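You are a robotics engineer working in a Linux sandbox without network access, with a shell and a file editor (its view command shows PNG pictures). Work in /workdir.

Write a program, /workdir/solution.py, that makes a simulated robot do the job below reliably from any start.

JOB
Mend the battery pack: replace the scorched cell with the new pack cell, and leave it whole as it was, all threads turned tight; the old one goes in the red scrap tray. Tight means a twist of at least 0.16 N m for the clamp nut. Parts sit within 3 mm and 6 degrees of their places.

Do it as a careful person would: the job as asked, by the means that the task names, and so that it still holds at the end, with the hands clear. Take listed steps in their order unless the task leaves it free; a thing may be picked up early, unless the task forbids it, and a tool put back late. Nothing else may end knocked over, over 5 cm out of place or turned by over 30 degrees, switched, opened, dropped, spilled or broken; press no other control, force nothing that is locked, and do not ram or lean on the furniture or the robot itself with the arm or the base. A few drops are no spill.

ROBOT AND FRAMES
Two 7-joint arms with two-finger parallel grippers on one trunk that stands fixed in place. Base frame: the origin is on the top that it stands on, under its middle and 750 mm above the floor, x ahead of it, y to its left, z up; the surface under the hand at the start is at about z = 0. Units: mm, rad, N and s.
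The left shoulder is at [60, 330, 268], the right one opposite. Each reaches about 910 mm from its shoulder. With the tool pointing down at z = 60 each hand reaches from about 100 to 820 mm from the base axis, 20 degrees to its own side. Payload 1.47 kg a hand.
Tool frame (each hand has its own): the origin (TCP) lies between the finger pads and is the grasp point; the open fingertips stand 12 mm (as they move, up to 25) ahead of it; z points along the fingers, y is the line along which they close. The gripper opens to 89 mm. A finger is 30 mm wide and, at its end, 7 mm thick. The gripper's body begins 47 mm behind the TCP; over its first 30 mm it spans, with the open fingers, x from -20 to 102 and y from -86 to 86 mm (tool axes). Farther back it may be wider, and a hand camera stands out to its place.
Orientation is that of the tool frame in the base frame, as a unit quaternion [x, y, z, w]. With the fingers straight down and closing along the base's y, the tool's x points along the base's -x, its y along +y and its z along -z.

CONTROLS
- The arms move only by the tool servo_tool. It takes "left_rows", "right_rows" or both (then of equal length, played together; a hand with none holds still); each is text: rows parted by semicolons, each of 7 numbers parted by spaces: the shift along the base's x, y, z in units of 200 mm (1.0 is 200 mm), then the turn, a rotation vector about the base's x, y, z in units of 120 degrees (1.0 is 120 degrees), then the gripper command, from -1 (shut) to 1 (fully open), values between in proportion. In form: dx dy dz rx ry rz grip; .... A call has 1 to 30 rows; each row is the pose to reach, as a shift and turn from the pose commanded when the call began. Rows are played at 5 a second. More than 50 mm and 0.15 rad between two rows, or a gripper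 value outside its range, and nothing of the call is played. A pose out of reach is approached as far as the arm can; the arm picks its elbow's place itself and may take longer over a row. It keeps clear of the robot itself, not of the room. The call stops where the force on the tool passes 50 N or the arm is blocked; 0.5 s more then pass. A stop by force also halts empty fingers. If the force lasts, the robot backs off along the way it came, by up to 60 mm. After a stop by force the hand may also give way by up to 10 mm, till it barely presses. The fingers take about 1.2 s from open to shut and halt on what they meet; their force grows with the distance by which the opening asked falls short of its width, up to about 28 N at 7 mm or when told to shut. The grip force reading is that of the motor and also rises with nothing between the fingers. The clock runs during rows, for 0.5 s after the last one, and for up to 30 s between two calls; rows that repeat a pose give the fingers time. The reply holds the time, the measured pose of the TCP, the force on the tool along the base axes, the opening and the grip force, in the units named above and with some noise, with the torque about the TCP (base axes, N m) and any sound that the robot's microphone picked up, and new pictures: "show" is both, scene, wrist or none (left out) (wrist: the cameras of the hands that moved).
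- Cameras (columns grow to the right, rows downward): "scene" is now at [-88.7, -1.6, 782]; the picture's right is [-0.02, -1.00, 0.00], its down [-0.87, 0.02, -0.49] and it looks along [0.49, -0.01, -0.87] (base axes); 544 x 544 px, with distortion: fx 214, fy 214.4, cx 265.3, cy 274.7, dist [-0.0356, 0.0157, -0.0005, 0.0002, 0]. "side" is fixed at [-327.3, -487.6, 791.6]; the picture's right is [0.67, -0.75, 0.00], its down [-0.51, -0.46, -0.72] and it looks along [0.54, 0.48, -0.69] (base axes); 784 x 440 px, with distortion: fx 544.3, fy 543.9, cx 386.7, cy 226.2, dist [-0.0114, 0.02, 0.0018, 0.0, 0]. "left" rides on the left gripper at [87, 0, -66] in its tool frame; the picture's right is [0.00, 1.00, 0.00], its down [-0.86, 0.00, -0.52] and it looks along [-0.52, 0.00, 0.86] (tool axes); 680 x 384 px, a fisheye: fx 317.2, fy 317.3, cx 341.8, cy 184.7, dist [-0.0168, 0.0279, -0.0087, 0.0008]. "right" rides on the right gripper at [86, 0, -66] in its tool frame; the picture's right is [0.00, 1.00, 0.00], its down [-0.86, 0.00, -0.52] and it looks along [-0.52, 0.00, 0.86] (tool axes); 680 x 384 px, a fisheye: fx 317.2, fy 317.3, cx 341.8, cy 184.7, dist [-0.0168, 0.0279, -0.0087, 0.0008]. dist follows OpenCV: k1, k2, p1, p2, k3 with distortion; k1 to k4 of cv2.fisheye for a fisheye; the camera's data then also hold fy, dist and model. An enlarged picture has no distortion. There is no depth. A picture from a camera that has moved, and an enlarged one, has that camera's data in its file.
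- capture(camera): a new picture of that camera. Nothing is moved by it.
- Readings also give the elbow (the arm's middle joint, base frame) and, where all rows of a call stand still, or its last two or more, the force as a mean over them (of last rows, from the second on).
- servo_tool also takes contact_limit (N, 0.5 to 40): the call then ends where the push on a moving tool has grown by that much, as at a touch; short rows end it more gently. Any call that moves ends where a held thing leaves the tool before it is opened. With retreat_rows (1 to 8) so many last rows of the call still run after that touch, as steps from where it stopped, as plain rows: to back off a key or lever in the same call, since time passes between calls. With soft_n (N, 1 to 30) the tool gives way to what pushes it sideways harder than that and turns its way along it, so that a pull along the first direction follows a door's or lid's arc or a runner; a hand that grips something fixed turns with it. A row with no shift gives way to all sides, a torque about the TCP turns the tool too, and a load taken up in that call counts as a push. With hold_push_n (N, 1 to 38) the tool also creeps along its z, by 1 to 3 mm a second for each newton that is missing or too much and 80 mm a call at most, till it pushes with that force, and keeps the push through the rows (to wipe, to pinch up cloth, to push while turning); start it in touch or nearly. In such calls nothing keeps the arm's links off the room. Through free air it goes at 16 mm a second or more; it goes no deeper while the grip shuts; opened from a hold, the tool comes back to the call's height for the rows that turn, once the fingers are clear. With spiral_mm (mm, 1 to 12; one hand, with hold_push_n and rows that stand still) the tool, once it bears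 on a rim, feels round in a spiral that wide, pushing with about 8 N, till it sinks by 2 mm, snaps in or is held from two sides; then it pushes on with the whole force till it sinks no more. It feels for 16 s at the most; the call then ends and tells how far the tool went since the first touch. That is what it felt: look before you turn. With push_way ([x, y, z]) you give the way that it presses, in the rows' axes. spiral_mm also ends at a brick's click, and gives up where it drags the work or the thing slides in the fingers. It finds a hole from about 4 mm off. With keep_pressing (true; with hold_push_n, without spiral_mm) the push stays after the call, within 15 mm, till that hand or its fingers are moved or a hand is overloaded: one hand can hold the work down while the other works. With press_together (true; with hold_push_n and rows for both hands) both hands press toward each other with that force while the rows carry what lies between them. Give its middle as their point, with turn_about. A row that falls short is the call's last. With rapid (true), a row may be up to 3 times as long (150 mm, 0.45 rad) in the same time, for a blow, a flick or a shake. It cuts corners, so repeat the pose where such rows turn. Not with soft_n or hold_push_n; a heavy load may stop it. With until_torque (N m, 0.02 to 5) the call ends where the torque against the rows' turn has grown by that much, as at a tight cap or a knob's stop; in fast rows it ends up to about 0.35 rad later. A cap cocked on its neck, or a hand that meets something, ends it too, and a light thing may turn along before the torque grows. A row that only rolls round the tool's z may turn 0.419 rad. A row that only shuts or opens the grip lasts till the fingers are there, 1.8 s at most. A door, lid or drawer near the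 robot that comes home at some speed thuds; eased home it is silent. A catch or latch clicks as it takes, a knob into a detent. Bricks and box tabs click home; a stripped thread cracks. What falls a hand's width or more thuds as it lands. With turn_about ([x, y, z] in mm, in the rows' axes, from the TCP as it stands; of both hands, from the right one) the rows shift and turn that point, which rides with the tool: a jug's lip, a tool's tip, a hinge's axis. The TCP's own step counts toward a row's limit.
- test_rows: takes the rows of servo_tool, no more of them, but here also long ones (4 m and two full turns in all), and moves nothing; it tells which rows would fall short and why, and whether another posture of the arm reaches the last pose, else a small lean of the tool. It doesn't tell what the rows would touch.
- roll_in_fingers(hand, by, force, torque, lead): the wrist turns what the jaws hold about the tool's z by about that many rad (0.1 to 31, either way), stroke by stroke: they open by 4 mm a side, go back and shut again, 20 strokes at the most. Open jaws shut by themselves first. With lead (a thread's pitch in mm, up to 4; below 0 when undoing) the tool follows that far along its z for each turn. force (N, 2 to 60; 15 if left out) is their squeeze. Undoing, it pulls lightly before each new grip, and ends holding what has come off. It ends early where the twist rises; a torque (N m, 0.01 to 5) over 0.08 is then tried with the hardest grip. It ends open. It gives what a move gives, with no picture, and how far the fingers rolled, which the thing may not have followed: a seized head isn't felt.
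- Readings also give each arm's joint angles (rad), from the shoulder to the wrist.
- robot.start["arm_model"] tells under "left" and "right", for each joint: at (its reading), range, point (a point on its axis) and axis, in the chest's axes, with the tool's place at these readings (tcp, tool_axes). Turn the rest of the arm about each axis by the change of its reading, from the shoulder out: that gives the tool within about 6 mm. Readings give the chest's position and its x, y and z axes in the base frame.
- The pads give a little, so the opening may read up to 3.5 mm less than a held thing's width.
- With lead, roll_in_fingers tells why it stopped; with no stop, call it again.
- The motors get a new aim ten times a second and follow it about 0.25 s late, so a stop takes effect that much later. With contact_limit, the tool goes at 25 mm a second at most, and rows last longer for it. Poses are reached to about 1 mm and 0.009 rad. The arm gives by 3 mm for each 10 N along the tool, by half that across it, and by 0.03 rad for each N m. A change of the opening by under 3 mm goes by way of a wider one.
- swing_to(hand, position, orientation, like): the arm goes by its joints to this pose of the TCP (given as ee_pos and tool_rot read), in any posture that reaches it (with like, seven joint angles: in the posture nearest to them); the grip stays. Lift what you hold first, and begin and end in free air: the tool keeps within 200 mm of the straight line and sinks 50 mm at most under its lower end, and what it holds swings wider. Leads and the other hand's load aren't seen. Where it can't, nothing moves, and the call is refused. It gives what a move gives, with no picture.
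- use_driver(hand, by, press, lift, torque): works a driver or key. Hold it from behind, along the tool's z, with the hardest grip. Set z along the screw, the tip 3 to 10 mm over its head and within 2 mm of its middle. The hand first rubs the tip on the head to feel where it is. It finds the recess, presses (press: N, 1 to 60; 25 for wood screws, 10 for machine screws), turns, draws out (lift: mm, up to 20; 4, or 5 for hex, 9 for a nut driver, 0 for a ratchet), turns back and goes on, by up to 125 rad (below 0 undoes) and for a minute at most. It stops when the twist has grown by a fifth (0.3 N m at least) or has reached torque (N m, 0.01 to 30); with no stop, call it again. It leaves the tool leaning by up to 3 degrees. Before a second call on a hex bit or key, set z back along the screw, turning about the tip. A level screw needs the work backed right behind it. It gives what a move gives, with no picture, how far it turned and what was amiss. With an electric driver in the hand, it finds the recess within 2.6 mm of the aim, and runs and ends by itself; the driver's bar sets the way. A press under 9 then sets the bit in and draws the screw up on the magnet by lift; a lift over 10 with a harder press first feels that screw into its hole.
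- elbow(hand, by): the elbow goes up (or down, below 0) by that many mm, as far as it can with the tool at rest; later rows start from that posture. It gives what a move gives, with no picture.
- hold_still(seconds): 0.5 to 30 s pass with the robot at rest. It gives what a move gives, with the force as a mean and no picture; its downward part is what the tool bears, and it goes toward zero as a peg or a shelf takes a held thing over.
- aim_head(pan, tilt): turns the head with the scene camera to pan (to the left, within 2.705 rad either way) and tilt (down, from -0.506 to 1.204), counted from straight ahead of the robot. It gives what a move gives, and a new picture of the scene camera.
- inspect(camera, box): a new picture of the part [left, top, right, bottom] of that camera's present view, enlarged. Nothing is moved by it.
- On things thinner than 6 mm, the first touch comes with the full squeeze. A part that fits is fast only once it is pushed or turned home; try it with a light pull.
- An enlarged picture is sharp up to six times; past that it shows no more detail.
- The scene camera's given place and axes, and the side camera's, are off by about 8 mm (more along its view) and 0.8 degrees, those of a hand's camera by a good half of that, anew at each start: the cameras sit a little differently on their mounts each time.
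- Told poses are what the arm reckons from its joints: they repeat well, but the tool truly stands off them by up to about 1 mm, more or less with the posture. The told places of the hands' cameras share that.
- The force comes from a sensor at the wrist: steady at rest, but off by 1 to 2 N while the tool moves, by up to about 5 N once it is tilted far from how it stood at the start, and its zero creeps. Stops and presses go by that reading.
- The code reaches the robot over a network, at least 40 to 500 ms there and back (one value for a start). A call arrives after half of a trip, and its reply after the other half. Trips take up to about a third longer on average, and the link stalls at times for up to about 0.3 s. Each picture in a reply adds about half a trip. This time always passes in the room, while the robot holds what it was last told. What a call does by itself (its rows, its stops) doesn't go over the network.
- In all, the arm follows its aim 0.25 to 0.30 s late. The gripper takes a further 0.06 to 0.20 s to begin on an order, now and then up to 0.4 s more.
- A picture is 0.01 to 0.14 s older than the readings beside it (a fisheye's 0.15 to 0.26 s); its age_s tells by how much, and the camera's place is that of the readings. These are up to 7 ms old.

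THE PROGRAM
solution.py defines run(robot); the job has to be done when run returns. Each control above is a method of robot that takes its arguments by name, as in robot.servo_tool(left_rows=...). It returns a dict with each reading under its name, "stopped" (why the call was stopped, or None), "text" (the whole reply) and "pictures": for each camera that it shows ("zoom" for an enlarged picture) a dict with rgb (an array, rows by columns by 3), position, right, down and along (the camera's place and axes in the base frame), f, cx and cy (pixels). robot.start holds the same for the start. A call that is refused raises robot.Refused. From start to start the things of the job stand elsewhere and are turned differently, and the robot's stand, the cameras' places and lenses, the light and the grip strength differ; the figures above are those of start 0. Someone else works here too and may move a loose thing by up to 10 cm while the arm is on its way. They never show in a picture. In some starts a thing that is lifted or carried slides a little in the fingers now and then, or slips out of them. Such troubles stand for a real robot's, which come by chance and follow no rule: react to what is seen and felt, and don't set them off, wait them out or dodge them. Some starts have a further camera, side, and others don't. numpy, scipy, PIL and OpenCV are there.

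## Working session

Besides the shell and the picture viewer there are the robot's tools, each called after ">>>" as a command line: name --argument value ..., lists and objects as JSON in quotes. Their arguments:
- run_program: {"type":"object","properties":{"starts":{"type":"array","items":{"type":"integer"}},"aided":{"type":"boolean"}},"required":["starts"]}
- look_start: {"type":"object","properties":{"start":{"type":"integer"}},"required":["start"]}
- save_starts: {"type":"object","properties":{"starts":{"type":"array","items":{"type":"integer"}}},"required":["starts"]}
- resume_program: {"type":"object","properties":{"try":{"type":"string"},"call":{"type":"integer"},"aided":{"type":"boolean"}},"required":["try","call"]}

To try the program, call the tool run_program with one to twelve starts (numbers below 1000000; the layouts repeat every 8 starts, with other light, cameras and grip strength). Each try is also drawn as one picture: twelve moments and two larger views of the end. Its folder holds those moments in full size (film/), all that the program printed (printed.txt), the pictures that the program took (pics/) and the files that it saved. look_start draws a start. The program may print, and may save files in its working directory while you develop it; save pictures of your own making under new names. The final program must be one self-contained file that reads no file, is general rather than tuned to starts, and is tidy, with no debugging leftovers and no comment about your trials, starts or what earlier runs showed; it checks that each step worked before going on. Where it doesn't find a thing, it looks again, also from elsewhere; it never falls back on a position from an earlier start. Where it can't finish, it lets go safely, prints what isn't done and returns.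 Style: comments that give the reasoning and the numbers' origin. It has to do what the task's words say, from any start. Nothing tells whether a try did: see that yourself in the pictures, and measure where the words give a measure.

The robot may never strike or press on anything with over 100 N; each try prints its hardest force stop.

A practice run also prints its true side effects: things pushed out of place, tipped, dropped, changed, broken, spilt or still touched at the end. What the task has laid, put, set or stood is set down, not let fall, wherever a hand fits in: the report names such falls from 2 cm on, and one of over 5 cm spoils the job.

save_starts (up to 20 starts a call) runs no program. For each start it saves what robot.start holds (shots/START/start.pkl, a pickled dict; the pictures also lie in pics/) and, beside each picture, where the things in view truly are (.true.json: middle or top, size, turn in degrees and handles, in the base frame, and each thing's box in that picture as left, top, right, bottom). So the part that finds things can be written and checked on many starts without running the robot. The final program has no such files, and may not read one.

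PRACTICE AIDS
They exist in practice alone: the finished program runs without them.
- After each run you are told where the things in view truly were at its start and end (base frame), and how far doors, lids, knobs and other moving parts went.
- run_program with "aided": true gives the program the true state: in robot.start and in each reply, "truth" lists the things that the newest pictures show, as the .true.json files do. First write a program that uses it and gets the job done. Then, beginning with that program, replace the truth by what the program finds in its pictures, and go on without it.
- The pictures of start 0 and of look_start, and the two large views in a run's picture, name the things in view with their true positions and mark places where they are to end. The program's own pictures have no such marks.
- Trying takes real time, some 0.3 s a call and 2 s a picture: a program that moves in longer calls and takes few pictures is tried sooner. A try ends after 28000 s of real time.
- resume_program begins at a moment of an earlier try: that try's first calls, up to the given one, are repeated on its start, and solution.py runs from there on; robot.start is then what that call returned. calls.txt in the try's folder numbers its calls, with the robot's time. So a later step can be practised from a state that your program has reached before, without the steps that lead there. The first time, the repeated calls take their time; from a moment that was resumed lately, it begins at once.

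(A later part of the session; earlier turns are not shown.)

```bash
cd /workdir && sed -n 1,420p src/e_job.py
```

```text
# ------------------------------------------------------------------- the job

ATTEMPTS = 7
STROKE = 180 * DEG                      # from the wrist's end of roll to where the camera nears the other arm
NUT_PULL = 2.5                          # N: a nut that bears this pull is on its thread
WIDE_LEAN = 20 * DEG                    # the hand's camera looks back at the fingers; leaning lets it see ahead too
TIGHT = 0.16                            # N m, as the job asks
# A level hand reaches this far to the other arm's side, and clears the pack and the leaflet.
MEETING = np.array([230.0, 110.0, 340.0])


def finger_drop(lean):
    """From the TCP down to the fingers' lowest corner."""
    return FINGERTIP * np.cos(lean) + FINGER_HALF * abs(np.sin(lean))


def grip_stance(thing, heading, lean, depth, play, shift=0):
    """The stance in which the fingers' lowest corner reaches `depth` down the thing's sides, `shift` along it."""
    corner = FINGER_HALF * np.cos(lean) - FINGERTIP * abs(np.sin(lean))
    # Leaning fingers hold near that corner, but 7 mm within their edge.
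    place = thing.pose[:3] + turn_of(thing.pose).apply([shift, 0, 0])
    place -= np.sign(lean) * max(7 - corner, 0) * towards(heading)
    return Stance(*place + (finger_drop(lean) - depth) * UP, heading, lean, thing.shape.width + play)


def grips_on(thing, arm, play):
    """All the ways to take a loose thing, as (how awkward it is, stance)."""
    turns = range(0, 360, 15) if thing.round else (0, 180)
    shifts = [0] if thing.round else np.linspace(-0.37, 0.37, 7) * thing.shape.length
    # A standing cell is taken by its top; for anything else the fingers nearly reach the table.
    lowest = min(thing.height + thing.shape.width / 2 * abs(np.sin(thing.pose[5])), thing.pose[2])
    depth = 15 if thing.height > FINGERTIP else lowest - 1.3
    for turn, shift, lean in itertools.product(turns, shifts, (0, -10, -20, -30, -35, -40, 15, 30)):
        heading = arm.easiest(thing.pose[3] - arm.plain_twist + turn * DEG, thing.pose)
        awkward = 1.7 * abs(lean) + abs(shift) + (5 * abs(heading - arm.aim.heading) if thing.round else turn / 3)
        yield awkward, grip_stance(thing, heading, lean * DEG, depth, play, shift)


def touches_on(thing, arm):
    """The stances that set the shut fingertips on a flat thing, the plainest first."""
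    edge = turn_of(thing.pose).apply([0, thing.shape.width / 2 - 3, 0])
    shifts = np.array([0, -0.2, 0.2, -0.35, 0.35, -0.44, 0.44]) * thing.shape.length
    headings = arm.easiest(thing.pose[3] + COMPASS, thing.pose)
    for lean, side, shift, heading in itertools.product((0, 15, -15, 30, -30, 45, 55), (0, -1, 1), shifts, headings):
        touch = grip_stance(thing, heading, lean * DEG, 0, -thing.shape.width, shift)
        yield Stance(*touch.point + side * edge, *touch[3:])


def turned(stance, angle):
    """A stance turned along the posts' thread."""
    return stance._replace(heading=stance.heading + angle).raised(angle / (2 * np.pi) * PITCH)


class Job:
    def __init__(self, robot):
        self.robot = robot
        self.arms = [Arm(robot, 'left'), Arm(robot, 'right')]
        self.arm = self.arms[0]         # one arm works at a time, the other is at rest
        self.spacer, self.plates, self.tray = make_spacer(), make_plates(), make_tray()
        self.nuts = [make_nut('left nut', POST), make_nut('right nut', -POST)]
        self.old_cell, self.new_cell = make_scorched_cell(), make_new_cell()
        self.room = Room(self.arms, [*make_frame(), self.spacer, *self.plates, *self.nuts,
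                                     self.old_cell, self.new_cell, self.tray])
        self.tight_top = {}             # the height of each nut as it was found, by touch
        self.tried = []                 # grips and touches on the thing at hand that have not got it

    def steps(self):
        """All there is to do, in its order, as (words, action, arguments)."""
        return [('finding the pack', self.get_ready),
                *((f'looking round with the {arm.side} hand', self.survey, arm) for arm in self.arms),
                ('finding the new cell and the red tray', self.find_the_rest),
                *((f'taking off the {t.name}', self.take_off, t) for t in self.nuts + self.plates[::-1]),
                ('finding the scorched cell', self.find_scorched_cell),
                ('putting the scorched cell in the red tray', self.scrap, self.old_cell),
                *((f'fitting the {t.name}', self.install, t) for t in [self.new_cell] + self.plates),
                *((f'screwing on the {t.name}', self.screw_on, t) for t in self.nuts[::-1]),
                ('tightening the nuts', self.tighten)]

    def persist(self, action, *arguments):
        """Does a step, and does it over where it has not worked."""
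        lost = None
        for attempt in range(ATTEMPTS):
            try:
                if attempt:
                    self.back_off()
                if self.arm.wound_up:
                    self.arm.unwind()
                if lost:
                    self.look_for(lost)
                    lost = None
                return action(*arguments)
            except Misfit as trouble:
                print(f'Trying again: {trouble}')
                if isinstance(trouble, Lost):
                    lost = trouble.thing
        raise Stuck(f'it did not work in {ATTEMPTS} attempts')

    def back_off(self):
        """Frees the hand: what it holds is parked, anything else is let go."""
        arm = self.arm
        if arm.load:
            self.lift_load(max(POST_TOP + 12 + arm.load.height - arm.load_pose()[2], 10))
            self.park()
            self.see_pack()
            return
        if arm.stance.opening > 3:
            arm.set_opening(min(arm.stance.opening + 8, 60))
        arm.move(arm.aim.raised(40), step=8, strict=False)

    def travel(self, goal):
        way = self.room.route(self.arm, goal)
        if not way:
            raise Misfit(f'there is no way for the {self.arm.side} hand')
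        self.arm.move(*way, pause=1)

    def use(self, arm):
        """Changes arms. Each reckons places a little differently, so it glances at the pack for itself."""
        if arm is not self.arm:
            self.travel(self.arm.rest)
            self.arm, layer = arm, self.top_layer()
            self.travel(self.above(layer, layer.pose))
            if self.sight(layer, arm.look(), layer.pose, 110):
                self.place_pack(layer.pose)

    def gets_to(self, arm, *stances):
        """The working arm may be in the other's way, so it is taken to its rest before that one is tested."""
        if arm is not self.arm and apart(self.arm.aim, self.arm.rest) > 10:
            self.travel(self.arm.rest)
        return self.room.leads_to(arm, *stances)

    @property
    def other_arm(self):
        return self.arms[self.arm is self.arms[0]]

    def nearest_arm(self, place):
        return min(self.arms, key=lambda arm: apart(arm.shoulder, place))

    def arm_for(self, place):
        """The working arm goes on, unless it is empty and the place is well over on the other's side."""
        beyond = -place[1] * np.sign(self.arm.shoulder[1])
        return self.arm if self.arm.load or beyond < 70 else self.nearest_arm(place)

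    # Finding things

    def get_ready(self):
        for arm in self.arms:
            arm.unwind()
        self.find_pack_and_leaflet()

    def survey(self, arm):
        self.arm = arm
        self.calibrate()
        self.travel(arm.ready._replace(lean=WIDE_LEAN, opening=88))
        self.room.surveys[arm.side] = view = arm.look()
        for thing in (self.tray, self.new_cell):
            if thing.pose is None:
                self.sight(thing, view, arm.ready, 240)
        self.travel(arm.rest)

    def find_the_rest(self):
        """Nothing is taken apart before all that the job needs has been seen."""
        for thing in (self.tray, self.new_cell):
            if thing.pose is None:
                self.locate(thing)

    def find_pack_and_leaflet(self):
        """By the head's camera, to within some 20 mm."""
        lid, drawing = self.plates[-1], make_drawing()
        for pan, tilt in ((0, 1.2), (0, 0.95), (0.5, 1.1), (-0.5, 1.1)):
            view = View(self.robot.aim_head(pan=pan, tilt=tilt)['pictures']['scene'])
            for pose in rough_poses(view, lid, (250, 0), lid.seat, 250):
                # The true lid has a nut on either end.
                ends = [at(pose[:3] + nut.station * towards(pose[3]), nut.seat - 3) for nut in self.nuts]
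                blue = [at(pose[:3] + x * towards(pose[3]), lid.seat) for x in (-35, 0, 35)]
                if not min(view.share('blue', p, 8) for p in blue) > 0.6 > max(view.share('blue', p, 6) for p in ends):
                    continue
                for place in rough_poses(view, drawing, (250, 0), drawing.height, 250):
                    if apart(place, pose) > 90:
                        self.place_pack([*pose[:3], np.pi / 2 + wrap(pose[3] - np.pi / 2, np.pi)])
                        self.room.drawing = place[:2]
                        return
        raise Stuck('the pack and its leaflet are not to be seen')

    def calibrate(self):
        """Finds how the hand's camera sits on its mount, from six views of the closed pack.

        As told, it is some 5 mm and 0.5 degrees off; the holes allow 1 mm.
        """
        arm, lid = self.arm, self.plates[-1]
        rims, views, poses, before = self.rims_of(lid), [], [], lid.pose
        for shift, z, turn in ((0, 310, 0), (0, 195, 0), (45, 195, 80), (-45, 195, 80), (0, 195, 150), (0, 310, 150)):
            heading = arm.easiest(lid.pose[3], lid.pose, np.pi)
            place = lid.pose[:3] + shift * towards(heading)
            place[0] = max(place[0], 105)       # the open hand passes the mast from here on
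            self.travel(Stance(*at(place, z), heading - np.sign(heading) * turn * DEG, 0, 70))
            view, spread = arm.look(), (10, 10, 10, 0.1, 0, 0)
            guesses = [pose for error in (-8, 8) for pose in rough_poses(view, lid, lid.pose, lid.seat + error, 110, 2)
                       if apart(pose, self.room.drawing) > 70]
            pose, _ = best_fit(view, rims, guesses + [lid.pose], spread)
            views.append(arm.zoom(view, lid, pose))
            pose, quality = fit_pose(views[-1], rims, pose, spread)
            if quality < SEEN:
                raise Misfit('the lid is not clearly seen')
            pose[3] = lid.pose[3] + wrap(pose[3] - lid.pose[3], np.pi)
            poses.append(pose)
            self.place_pack(pose)
        pose, arm.fix, quality = mounting(views, poses, Outline(rims), lid.seat)
        if quality < SEEN:
            arm.fix = np.zeros(6)
            raise Misfit('the views of the pack do not agree')
        self.place_pack(pose)
        # What the head's camera got wrong about the pack, it got wrong about the leaflet too.
        if apart(pose, before) < 35:
            self.room.drawing = self.room.drawing + (pose - before)[:2]

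    def seat_of(self, thing):
        pack = self.spacer.pose
        return np.array([*at(pack[:3] + thing.station * towards(pack[3]), thing.seat), pack[3], 0, 0])

    def along_pack(self, arm):
        return arm.easiest(self.spacer.pose[3] - arm.plain_twist, self.spacer.pose)

    def place_pack(self, pose):
        self.spacer.pose = np.array(pose)
        for thing in self.room.things:
            if thing.in_pack:
                thing.pose = self.seat_of(thing)

    def top_layer(self):
        return [layer for layer in [self.spacer] + self.plates if layer.in_pack][-1]

    def rims_of(self, thing):
        """The nuts hide the ends of the lid, and stand in for them."""
        nuts = [nut for nut in self.nuts if nut.in_pack and thing is self.plates[-1]]
        return [*thing.rims, *(NUT_RIM._replace(x=nut.station, z=NUT_RIM.z + nut.height) for nut in nuts)]

    def see_pack(self):
        """Looks where the pack is now (it is loose), and that its top layer lies as it should."""
        layer = self.top_layer()
        view = self.locate(layer)
        self.place_pack(layer.pose)
        return view

    def levels(self, thing, place, reach=0):
        """The heights at which the top of a level thing can be, within `reach` of that place."""
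        if thing.in_pack:
            return [thing.seat]
        levels = [thing.height]
        if (thing is self.new_cell and thing.round) or (thing is not self.tray and self.tray.covers(place)):
            # A plate is too long to reach a tray's floor.
            levels.append(thing.height + (self.tray.height if thing in self.plates else TRAY_FLOOR))
        if thing is not self.tray and self.spacer.covers(place, 30 + reach):
            levels += [z + thing.height for z in (BASE_TOP, max(self.top_layer().seat, CELL_TOP), POST_TOP)]
        return levels

    def highest(self, thing, pose):
        """How high a loose thing can lie there; a cloth or another part may prop it up by 35 mm."""
        return max(self.levels(thing, pose)) + 35 + thing.shape.length / 2 * abs(np.sin(pose[4]))

    def sight(self, thing, view, centre, span, least=0):
        """Looks for a thing in a view. Notes its pose and returns how well it fits, or 0 if it is not there."""
        rims, last = self.rims_of(thing), thing.pose
        turning = 0 if thing.round else 0.1
        alike = [self.tray] if thing.fallen and rims[0].colour == 'red' else []
        view.overlook(alike)
        heights = {round(z / 25): z for z in self.levels(thing, centre, span / 3)[::-1]}.values()
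        blots = [blot for z in heights for blot in rough_poses(view, thing, centre, z, span)]
        # One small or narrow outline by itself is more easily matched by chance.
        best = least = max(least, 0.5 if thing in self.nuts or thing.tipped else SEEN)
        for blot in sorted(blots, key=lambda blot: apart(blot, centre)) + [last] * (last is not None):
            if not thing.in_pack and self.is_taken(blot, thing):
                continue
            close = self.arm.zoom(view, thing, blot).overlook(alike)
            guesses = [blot] + rough_poses(close, thing, blot, blot[2], 10, 1)
            if last is not None and apart(last, blot) < 25:
                guesses.append(last * [1, 1, 1, 1, 0, 0])
            pose, quality = best_fit(close, rims, guesses, (5, 5, 5, turning, 0, 0))
            level = min(self.levels(thing, pose), key=lambda z: abs(z - pose[2]))
            if abs(level - pose[2]) < 0.035 * (close.origin[2] - level):
                # The line of sight is surer than the distance along it.
                pose[:3] += (pose[:3] - close.origin) * (level - pose[2]) / (pose[2] - close.origin[2])
                pose, quality = fit_pose(close, rims, pose, (5, 5, 0, turning, 0, 0), reaches=(2, 1.5))
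            elif thing.in_pack or not level < pose[2] < self.highest(thing, pose):
                quality = 0
            if thing in self.plates and not thing.in_pack and quality < 0.7:
                # A part that has fallen may lie askew on something.
                guesses = [blot + [*(close.origin - blot[:3]) * nearer, 0, pitch, 0]
                           for nearer in (0.03, 0.08) for pitch in (-0.2, 0, 0.2)]
                askew, better = best_fit(close, rims, guesses, (8, 8, 10, turning, 0.2, 0.2))
                if 0.8 * better > max(quality, SEEN) and thing.height < askew[2] < self.highest(thing, askew):
                    pose, quality = askew, better
            if quality > best:
                if last is not None and np.cos(pose[3] - last[3]) < 0:
                    pose[3:] = pose[3] + np.pi, -pose[4], -pose[5]
                thing.pose, best = pose, quality
            if best > SURE:
                break
        return best if best > least else 0

    def spot(self, thing, view, centre, span):
        """As `sight`, for a thing that may have fallen over. It takes the form that fits best."""
        best, found = 0, thing.forms[0]
        for form in thing.forms:
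            thing.assume(form)
            quality = self.sight(thing, view, centre, span, best)
            if quality:
                best, found = quality, form
            if best > SURE or thing.in_pack or not thing.fallen:
                break
        thing.assume(found)
        return best

    def is_taken(self, pose, thing):
        """Whether what shows there is something else: a print on the leaflet, the robot, its twin."""
        spine = np.outer([-0.5, 0, 0.5], towards(pose[3])) * (thing.shape.length - thing.shape.width)
        height = self.room.height(pose[:3] + spine, -3, thing).min()
        return height > pose[2] - 3 and height != self.tray.height

    def above(self, thing, place, height=90, lean=0):
        """The stance from which to look down on a thing: along it if it is a plate, short of it by a wall."""
        arm = self.arm
        along = place is thing.pose and not thing.round and thing is not self.tray
        wanted = arm.easiest(place[3] - arm.plain_twist, place) if along else arm.aim.heading
        opening = 0 if arm.load else min(thing.shape.width + 20, 56)
        options = []
        for short, heading in itertools.product((0, 60), arm.easiest(wanted + COMPASS, place)):
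            stance = Stance(*place[:3] + height * UP - short * towards(arm.bearing(place)), heading, lean, opening)
            lift = max(self.room.lift(arm, stance, 12)[0] + 8, 0)
            awkward = 10 * abs(heading - wanted) + 8 * abs(heading - arm.bearing(place))
            options.append((lift + awkward + 500 * along * abs(np.sin(heading - wanted)) + 10 * short,
                            stance.raised(lift)))
        return min(options)[1]

    def lookouts(self, thing):
        """Brings the hand to one place after another from which the thing may show."""
        last = thing.pose
        places = [np.array([x, side * y, 0]) for x, y in ((120, 130), (230, 330), (420, 330), (250, 520), (450, 540))
                  for side in (-1, 1)]
        places.sort(key=lambda place: apart(place, self.arm.aim if last is None else last))
        looks = [] if last is None else [(last, 90, 0, 110), (last, 250, WIDE_LEAN, 220)]
        looks += [(place, 330, WIDE_LEAN, 240) for place in places if not thing.in_pack]
        for place, height, lean, span in looks:
            self.use(self.arm_for(place))
            stance = self.above(thing, place, height, lean)
            if self.room.route(self.arm, stance):
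                self.travel(stance)
                yield place, span

    def locate(self, thing):
        """Finds a thing, and returns a view of it from straight above."""
        for centre, span in self.lookouts(thing):
            for _ in range(3):
                view = self.arm.look()
                if not self.spot(thing, view, centre, span):
                    break
                stance, aim = self.above(thing, thing.pose), self.arm.aim
                if np.linalg.norm(stance.point - aim.point) < 12 and abs(stance.heading - aim.heading) < 0.15:
                    return view
                self.use(self.arm_for(thing.pose))
                self.travel(self.above(thing, thing.pose))
                centre, span = thing.pose, 110
        raise Stuck(f'the {thing.name} is nowhere to be seen')

    def look_for(self, thing):
        """Finds a part that was lost. Over the pack, it may have fallen into its seat."""
        if thing in (self.old_cell, self.new_cell) and apart(thing.pose, self.seat_of(thing)) < 10:
            # Too little shows of a cell in its hole.
            thing.in_pack = abs(self.touch(thing, 30) - thing.seat) < 2
        if not thing.in_pack:
            thing.fallen = True
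            self.locate(thing)
            thing.in_pack = np.linalg.norm((thing.pose - self.seat_of(thing))[:3]) < 3

    def find_scorched_cell(self):
        """It is the one without a white cap."""
        view, cell = self.see_pack(), self.old_cell
        caps = []
        for cell.station in CELL_STATIONS:
            caps.append(view.paleness(self.seat_of(cell)[:3], 5))
        darkest, second = np.argsort(caps)[:2]
        if caps[darkest] > 0.6 * caps[second]:
            raise Misfit('no cell looks scorched')
        cell.station = self.new_cell.station = CELL_STATIONS[darkest]
        cell.pose = self.seat_of(cell)

    # Taking things up and putting them down

    def times_tried(self, stances):
        gaps = np.abs(np.reshape(stances, (-1, 1, 6)) - np.reshape(self.tried, (-1, 6)))
        return (gaps[..., :4] < (25, 25, 25, 0.3)).all(2).sum(1)

    def plan_grip(self, thing, fuss):
        """The arm and stance that take a loose thing most plainly (which counts `fuss` times) and with most room."""
        options = []
        for arm, (play, margin, extra) in itertools.product(self.arms, ((14, 3, 0), (7, 3, 14), (6, 0, 250))):
            costs, grips = zip(*grips_on(thing, arm, play))
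            costs = fuss * np.array(costs) + 5 * self.room.risk(grips) + extra + 150 * (arm is not self.arm)
            costs += 80 * self.times_tried(grips)
            clear = self.room.lift(arm, grips, margin, thing) < 1
            options += [(costs[i], arm, grips[i]) for i in np.flatnonzero(clear)]
        for _, arm, grip in sorted(options, key=lambda option: option[0]):
            if self.gets_to(arm, grip):
                return arm, grip
        if thing.height < thing.shape.length:
            self.draw_out(thing)
        raise Misfit(f'no hand got round the {thing.name}')

    def drags(self, thing):
        """The ways, as (arm, stances), in which shut fingers can drag a thing to where it can be gripped."""
        room, ways = self.room, list(self.room.ways_out(thing))
        for arm in (self.arm, self.other_arm):
            grips, touches = [grip for _, grip in grips_on(thing, arm, 14)], np.array(list(touches_on(thing, arm)))
            touches = touches[(room.lift(arm, touches, 3, thing) < 1) & (self.times_tried(touches) == 0)]
            for way in ways:
                if room.lift(arm, grips + way[-1], 6, thing).min() > 1:
                    continue
                # A plate follows a touch on its leading half; from behind, it would swing round.
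                ahead = (touches - thing.pose) @ way[-1] / np.linalg.norm(way[-1])
                for touch in touches[ahead > -FINGER_HALF]:
                    stances = [Stance(*stance) for stance in touch + way]
```

```bash
cd /workdir && sed -n 421,800p src/e_job.py
```

```text
                    if room.lift(arm, stances, 3, thing).max() < 1 and self.gets_to(arm, *stances):
                        yield arm, stances

    def draw_out(self, thing):
        """Drags a thing out of a corner. Under 6 N, the fingertips hold it better than the table does."""
        for arm, stances in itertools.islice(self.drags(thing), 1):
            self.use(arm)
            self.tried.append(stances[0])
            self.reach_down(stances[0].raised(8))
            arm.press(6)
            arm.move(*(stance._replace(z=arm.aim.z) for stance in stances),
                     step=4, strict=False, hold_push_n=6, push_way=[0, 0, -1])
            arm.forget_aim()
            thing.pose[:2] += (arm.aim.point - stances[0].point)[:2]

    def pick_up(self, thing, fuss=1):
        view = self.locate(thing)
        if thing is self.plates[-1] and thing.fallen and not thing.tipped:
            thing.tipped = 180 * shows_feet(self.arm.zoom(view, thing, thing.pose), thing.pose)
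        arm, grip = self.plan_grip(thing, fuss)
        self.use(arm)
        planned = thing.pose
        self.travel(grip.raised(35))
        # From so near, what has fallen over or is seen aslant has no clear outline; there the grip has to tell.
        if thing.round or not (thing.fallen or grip.lean):
            if not self.sight(thing, arm.look(), planned, 60) or apart(thing.pose, planned) > 6:
                raise Misfit(f'the {thing.name} has been moved')
        turn = 0 if thing.round else wrap(thing.pose[3] - planned[3], np.pi)
        self.tried.append(grip)
        self.take(thing, Stance(*grip.point + (thing.pose - planned)[:3], grip.heading + turn, *grip[4:]), 35)
        self.tried.clear()

    def fetch(self, thing):
        """Takes a loose thing so that it can be fitted. From an awkward place, it is first moved to a better one."""
        for fuss in range(1, 6):
            self.pick_up(thing, fuss)
            offset, twist, lean = self.arm.hold
            # A nut turns about the tool's axis. A plate goes back the same way round as it came off.
            square = abs(offset[0]) < 12 and abs(lean) < (2 if thing.round else 12) * DEG
            if square and thing.tipped:
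                self.turn_over(thing)
            elif thing is self.new_cell or (square and (thing.round or np.cos(twist - self.arm.plain_twist) > 0)):
                return
            elif not (thing.round or thing.tipped) and self.room.parking_place(self.arm) is None:
                return                  # with no good place to lay it down, it has to go in as it is held
            self.park()
            self.see_pack()
        raise Misfit(f'the {thing.name} cannot be taken as it has to be')

    def turn_over(self, plate):
        """Rights a plate. Held on end, it is taken by the other hand and turned between the opened fingers."""
        arm, helper = self.arm, self.other_arm
        place = MEETING * [1, np.sign(helper.shoulder[1]), 1]
        heading, (offset, twist, lean), flat = arm.bearing(place), arm.hold, plate.forms[0]
        level = Stance(*place, heading, lean + np.pi / 2, 0)
        self.travel(level._replace(lean=0))
        # The helper closes across the plate's thickness.
        after = helper.easiest(heading + np.pi / 2, place, np.pi)
        before = helper.easiest(after + plate.tipped * DEG, place, 2 * plate.tipped * DEG)
        waiting = helper.ready._replace(z=MEETING[2] + 135, opening=40)
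        try:
            arm.settle(level)
            middle = arm.load_pose()[:3] + plate.height / 2 * towards(heading)
            grip = Stance(*middle + (flat.shape.length / 2 + FINGERTIP - 20) * UP, before, 0, waiting.opening)
            helper.move(waiting, grip._replace(z=waiting.z), pause=2)
            met = helper.feel(grip, 4)
            helper.set_opening(0)
            if met or abs(helper.stance.opening - flat.height) > 3.5:
                raise Misfit(f'the {helper.side} hand did not get hold of the {plate.name}')
            arm.load = None
            plate.assume(flat)
            depth = FINGERTIP + 1.3 - flat.height
            arm.set_opening(flat.shape.width + 25)
            helper.move(helper.aim._replace(heading=after), pause=1)
            arm.move(Stance(*middle - (depth + flat.height / 2) * towards(heading), *arm.aim[3:]), pause=1)
            arm.set_opening(0)
            arm.load, arm.hold = plate, Hold(depth * UP, twist, lean)
        finally:
            helper.set_opening(waiting.opening)
            helper.move(helper.aim._replace(z=waiting.z), waiting, helper.rest)
            arm.move(level._replace(lean=0))

    def reach_down(self, grip):
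        self.travel(grip.raised(25))
        self.arm.settle(grip.raised(25))
        if self.arm.feel(grip, 4) and self.arm.stance.z > grip.z + 2:
            raise Misfit('the fingers met something on their way down')

    def take(self, thing, grip, height):
        self.reach_down(grip)
        self.arm.grasp(thing)
        self.lift_load(height)

    def lift_load(self, height):
        arm, thing = self.arm, self.arm.load
        # The heaviest plate weighs 1.4 N, and the posts rub a little.
        if not arm.lift_out(height, NUT_PULL if thing in self.nuts else 5):
            arm.release()
            raise Lost(thing, 'is caught on the pack')

    def measure_hold(self):
        """Looks how the load sits in the fingers now; tells whether it showed clearly."""
        arm, thing = self.arm, self.arm.load
        expected = arm.load_pose()
        view = arm.zoom(arm.look(), thing, expected)
        slid = [expected + [*arm.turn.apply([x, 0, z]), 0, 0, 0] for x in (-4, 0, 4) for z in range(-8, 9, 4)]
        tilted = [guess + [0, 0, 0, 0, tilt, 0] for guess in slid[::2] for tilt in (-0.15, 0, 0.15)]
        quality = SEEN
        # Depth and tilt show poorly in one view, so a change is believed only if it fits much better.
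        for guesses, shift, tilt in (([expected], 0.7, 0), (slid, 3, 0), (tilted, 3, 0.1)):
            spread = (shift, shift, shift, 0 if thing.round else 0.01, tilt, 0)
            pose, better = best_fit(view, thing.rims, guesses, spread, reaches=(3, 2, 1.5, 1.5))
            if 0.75 * better > quality:
                arm.note_hold(pose)
                quality = better
        return quality > SEEN

    def set_down(self, pose):
        arm, thing = self.arm, self.arm.load
        self.travel(arm.stance_for(pose).raised(35))
        # A plate may have tipped in the fingers; nuts and cells hang straight.
        if not thing.round:
            self.measure_hold()
        goal = arm.stance_for(pose)
        arm.move(goal.raised(25))
        # A plate that hangs askew by 10 degrees touches 12 mm early.
        if not arm.feel(goal.raised(-12), 2.5, step=2) or arm.stance.z > goal.z + (8 if thing.round else 20):
            self.room.blocks.append((disc(30), pose))
            raise Misfit(f'the {thing.name} did not come to stand where it should')
        arm.release()
        arm.move(arm.aim.raised(30), step=10)

    def park(self):
        """The new cell goes back to where it stood, anything else to a free place."""
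        load, later = self.arm.load, [plate for plate in self.plates if plate.in_pack and self.old_cell.in_pack]
        # When the table is full, a corner of the hand may reach over the cloths and flat things on
        # the red tray's side. On the other side stand tall ones.
        low = self.arm is self.nearest_arm(self.tray.pose)
        for others, risk in ((later, 0), (later, 4), ([], 0), ([], 12)) if low else [([], 0)]:
            pose = load.pose if load is self.new_cell else self.room.parking_place(self.arm, others, risk)
            if pose is not None:
                return self.set_down(pose)
        raise Stuck(f'there is no free place for the {load.name}')

    # Opening the pack

    def take_off(self, thing):
        if thing.in_pack:
            # The parts are parked on the side where the scorched cell has to go.
            self.use(self.nearest_arm(self.tray.pose))
            self.see_pack()
            if thing in self.nuts:
                self.unscrew(thing)
            else:
                grip = grip_stance(thing, self.along_pack(self.arm), 0, thing.height - 1, 8)
                self.take(thing, grip, POST_TOP + 12 + thing.height - thing.seat)
        else:
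            self.pick_up(thing)
        self.park()
        self.locate(thing)

    def scrap(self, cell):
        if cell.in_pack:
            self.use(self.nearest_arm(self.tray.pose))
            self.see_pack()
            # The spacer leaves 11 mm of the cell free. The lean lets the hand work near its own shoulder.
            self.take(cell, grip_stance(cell, self.along_pack(self.arm), -20 * DEG, 9.5, 8), 75)
        elif not self.tray.holds(cell):
            self.pick_up(cell)
        if self.arm.load:
            self.locate(self.tray)
            arm, tray = self.arm, self.tray.pose
            spots = [tray[:3] + turn_of(tray).apply([x, y, 0]) for x in (0, -12, 12, -24, 24) for y in (0, -9, 9)]
            headings = arm.bearing(tray) + np.array([0, -1, 1]) if cell.round else tray[3] + np.array([0, np.pi])
            poses = np.array([[*at(spot, TRAY_FLOOR + cell.height), way, 0, 0] for way in headings for spot in spots])
            lifts = self.room.lift(arm, [arm.stance_for(pose) for pose in poses], 8)
            poses = poses[np.argsort(np.maximum(lifts, self.tray.height), kind='stable')]
            self.set_down(next((pose for pose in poses if self.room.leads_to(arm, arm.stance_for(pose))), poses[0]))
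        self.locate(self.tray)
        self.locate(cell)
        if not self.tray.holds(cell):
            raise Misfit(f'the {cell.name} is not in the {self.tray.name}')

    # Closing the pack

    def install(self, thing):
        if not thing.in_pack:
            self.fetch(thing)
            self.insert(thing)
        self.see_pack()

    def bring_over(self, thing, heading):
        """Holds the load exactly over its seat, just higher than the posts. Returns the stance in the seat."""
        arm, seat = self.arm, self.seat_of(thing)
        seat[3] = heading
        lift = POST_TOP + 6 + thing.height - thing.seat
        self.travel(arm.stance_for(seat).raised(lift + 10))
        if not self.measure_hold():
            raise Misfit(f'the {thing.name} does not show clearly in the fingers')
        arm.settle(arm.stance_for(seat).raised(lift))
        return arm.stance_for(seat)

    def insert(self, thing):
        arm = self.arm
        goal = self.bring_over(thing, self.along_pack(arm) if thing.round else self.spacer.pose[3])
        # The fingers meet the spacer some 4 mm before a cell is home; it sinks the rest by itself.
        home = max(goal.z, SPACER_TOP + finger_drop(goal.lean))
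        for _ in range(8):
            before = arm.stance.z
            if not arm.feel(arm.aim._replace(z=home - 5), 5, step=2):
                raise Misfit(f'the {thing.name} has missed the pack')
            if arm.stance.z < home + 2.5:
                break
            # Only a part that is held up is moved about; one that is on the posts would drag the pack.
            if arm.stance.z > before - 1.5:
                arm.press(7, spiral_mm=4)
        else:
            raise Misfit(f'the {thing.name} does not go in')
        arm.release()
        thing.in_pack, thing.pose = True, self.seat_of(thing)
        arm.move(arm.aim.raised(30), step=10)
        if thing.round and abs(self.touch(thing) - thing.seat) > 2:
            raise Stuck(f'the {thing.name} has not sunk into its seat')

    def touch(self, thing, reach=13):
        """The height of a part's top in the pack, felt with the shut fingers from `reach` over its seat."""
        arm, seat = self.arm, self.seat_of(thing)
        stance = Stance(*seat[:3] + FINGERTIP * UP, self.along_pack(arm), 0, 0)
        self.travel(stance.raised(reach + 5)._replace(opening=arm.aim.opening))
        arm.set_opening(0)
        arm.settle(stance.raised(reach))
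        arm.feel(stance.raised(-5), 3, step=1)
        top = arm.stance.z - FINGERTIP
        arm.move(stance.raised(reach + 5))
        return top

    # The nuts

    def at_nut(self, nut, top, side):
        """The open hand round the head of a nut, wound to one side of its stroke."""
        seat = self.seat_of(nut)
        heading = self.arm.bearing(seat) / 8 + side * STROKE / 2
        return Stance(*at(seat, top + FINGERTIP - 12), heading, 0, nut.shape.width + 8)

    def stroke(self, nut, angle):
        """Takes a new grip and turns the nut by `angle` (above 0 undoes it), following the thread."""
        arm = self.arm
        start = self.at_nut(nut, 0, -np.sign(angle))._replace(z=arm.aim.z)
        shut = start._replace(opening=0)
        arm.move(start._replace(heading=arm.aim.heading), start, shut, turned(shut, angle))
        if arm.stance.opening < nut.shape.width - 6:
            nut.in_pack = False
            raise Lost(nut, 'has left its post')

    def let_go_of(self, nut):
        self.arm.set_opening(nut.shape.width + 8)
        self.arm.move(self.arm.aim.raised(25), step=10)

    def top_of(self, nut):
        top = self.touch(nut)
        if top < nut.seat - 3.5:
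            nut.in_pack = False
            raise Lost(nut, 'is not on its post')
        return top

    def unscrew(self, nut):
        arm = self.arm
        top = self.top_of(nut)
        self.tight_top.setdefault(nut, top)
        grip = self.at_nut(nut, top, -1)
        self.reach_down(grip)
        # The thread holds for about seven turns; the post's tip has none.
        for count in range(1, 22):
            self.stroke(nut, STROKE)
            risen = top - self.tight_top[nut] + count * STROKE / (2 * np.pi) * PITCH
            if risen > 6.5 and arm.lift_out(20, NUT_PULL):
                nut.pose[2] = top + arm.stance.z - grip.z
                arm.take_over(nut)
                return
        raise Misfit(f'the {nut.name} does not come off')

    def start_thread(self, nut):
        arm = self.arm
        goal = self.bring_over(nut, self.at_nut(nut, 0, 1).heading)
        if not arm.feel(goal.raised(2), 4, step=1):
            raise Misfit(f'the {nut.name} has missed its post')
        # The post's pointed tip centres the nut, which sinks by 4 mm to the thread.
        arm.press(4)
        if arm.load_pose()[2] - nut.height > POST_TOP - 1.5:
            raise Misfit(f'the {nut.name} does not slip over its post')
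        start = Stance(*arm.stance.point, *goal[3:])
        arm.move(start, turned(start, -STROKE))
        arm.load, nut.in_pack, nut.pose = None, True, self.seat_of(nut)
        for _ in range(2):
            self.stroke(nut, -STROKE)
        if arm.lift_out(20, NUT_PULL):
            arm.load, nut.in_pack = nut, False
            raise Misfit(f'the {nut.name} has not caught its thread')
        self.let_go_of(nut)

    def screw_on(self, nut):
        """Leaves the nut 1 mm short: drawn down alone, it would lever up the lid's other end."""
        if not nut.in_pack:
            self.fetch(nut)
            self.start_thread(nut)
        for _ in range(3):
            self.see_pack()
            top = self.top_of(nut)
            angle = (top - self.tight_top[nut] - 0.7) / PITCH * 2 * np.pi
            if angle < np.pi:
                return
            self.reach_down(self.at_nut(nut, top, 1))
            count = int(angle / STROKE) + 1
            for _ in range(count):
                self.stroke(nut, -angle / count)
            self.let_go_of(nut)
        raise Misfit(f'the {nut.name} does not go down its thread')

    def tighten(self):
        # The first nut is tried again once the second bears on the lid as well.
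        for nut in self.nuts + self.nuts[:1]:
            self.see_pack()
            self.draw_tight(nut)
            self.let_go_of(nut)
        for nut in self.nuts:
            if abs(self.touch(nut) - self.tight_top[nut]) > 2:
                raise Stuck(f'the {nut.name} is tight, but not at the height that it had')
        self.see_pack()

    def draw_tight(self, nut):
        """Turns on in small steps, and no further than needed.

        The twist grows over the last half turn. A single reading is off by up to
        0.1 N m, so the mean of the last few has to exceed TIGHT by a safe margin.
        """
        arm, readings = self.arm, [0.0] * 16
        grip = self.at_nut(nut, self.tight_top[nut] + 2.5, 1)
        self.reach_down(grip)
        for _ in range(6):
            self.stroke(nut, -0.01)
            # 2 mm lower the arm bears down with 5 N, which keeps the loose pack from turning along.
            arm.move(arm.aim.raised(-2))
            end = arm.aim.heading - STROKE + 0.3
            while arm.aim.heading > end:
                arm.move(turned(arm.aim, -0.12 if max(readings[-3:]) > 0.12 else -0.3))
                readings.append(arm.twist - arm.idle_twist)
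                if any(np.mean(readings[-n:]) > TIGHT + margin for n, margin in ((3, 0.11), (6, 0.08), (16, 0.04))):
                    return
            arm.set_opening(grip.opening)
            arm.move(arm.aim._replace(z=grip.z))
        raise Stuck(f'the {nut.name} does not get tight')

    def finish(self):
        """Leaves the hands empty and clear of the work."""
        try:
            self.back_off()
        except (Misfit, Stuck):
            if self.arm.load:
                self.arm.feel(self.arm.aim._replace(z=FINGERTIP))
                self.arm.release()
        self.travel(self.arm.rest)


def run(robot):
    job = Job(robot)
    steps = job.steps()
    try:
        while steps:
            job.persist(*steps[0][1:])
            print('Done:', steps.pop(0)[0])
    except (Stuck, robot.Refused) as reason:
        print(f'Giving up: {reason}')
        print('Not done:', '; '.join(step[0] for step in steps))
    try:
        job.finish()
    except (Misfit, robot.Refused) as reason:
        print(f'Not done: taking the hand back to its rest ({reason})')
```

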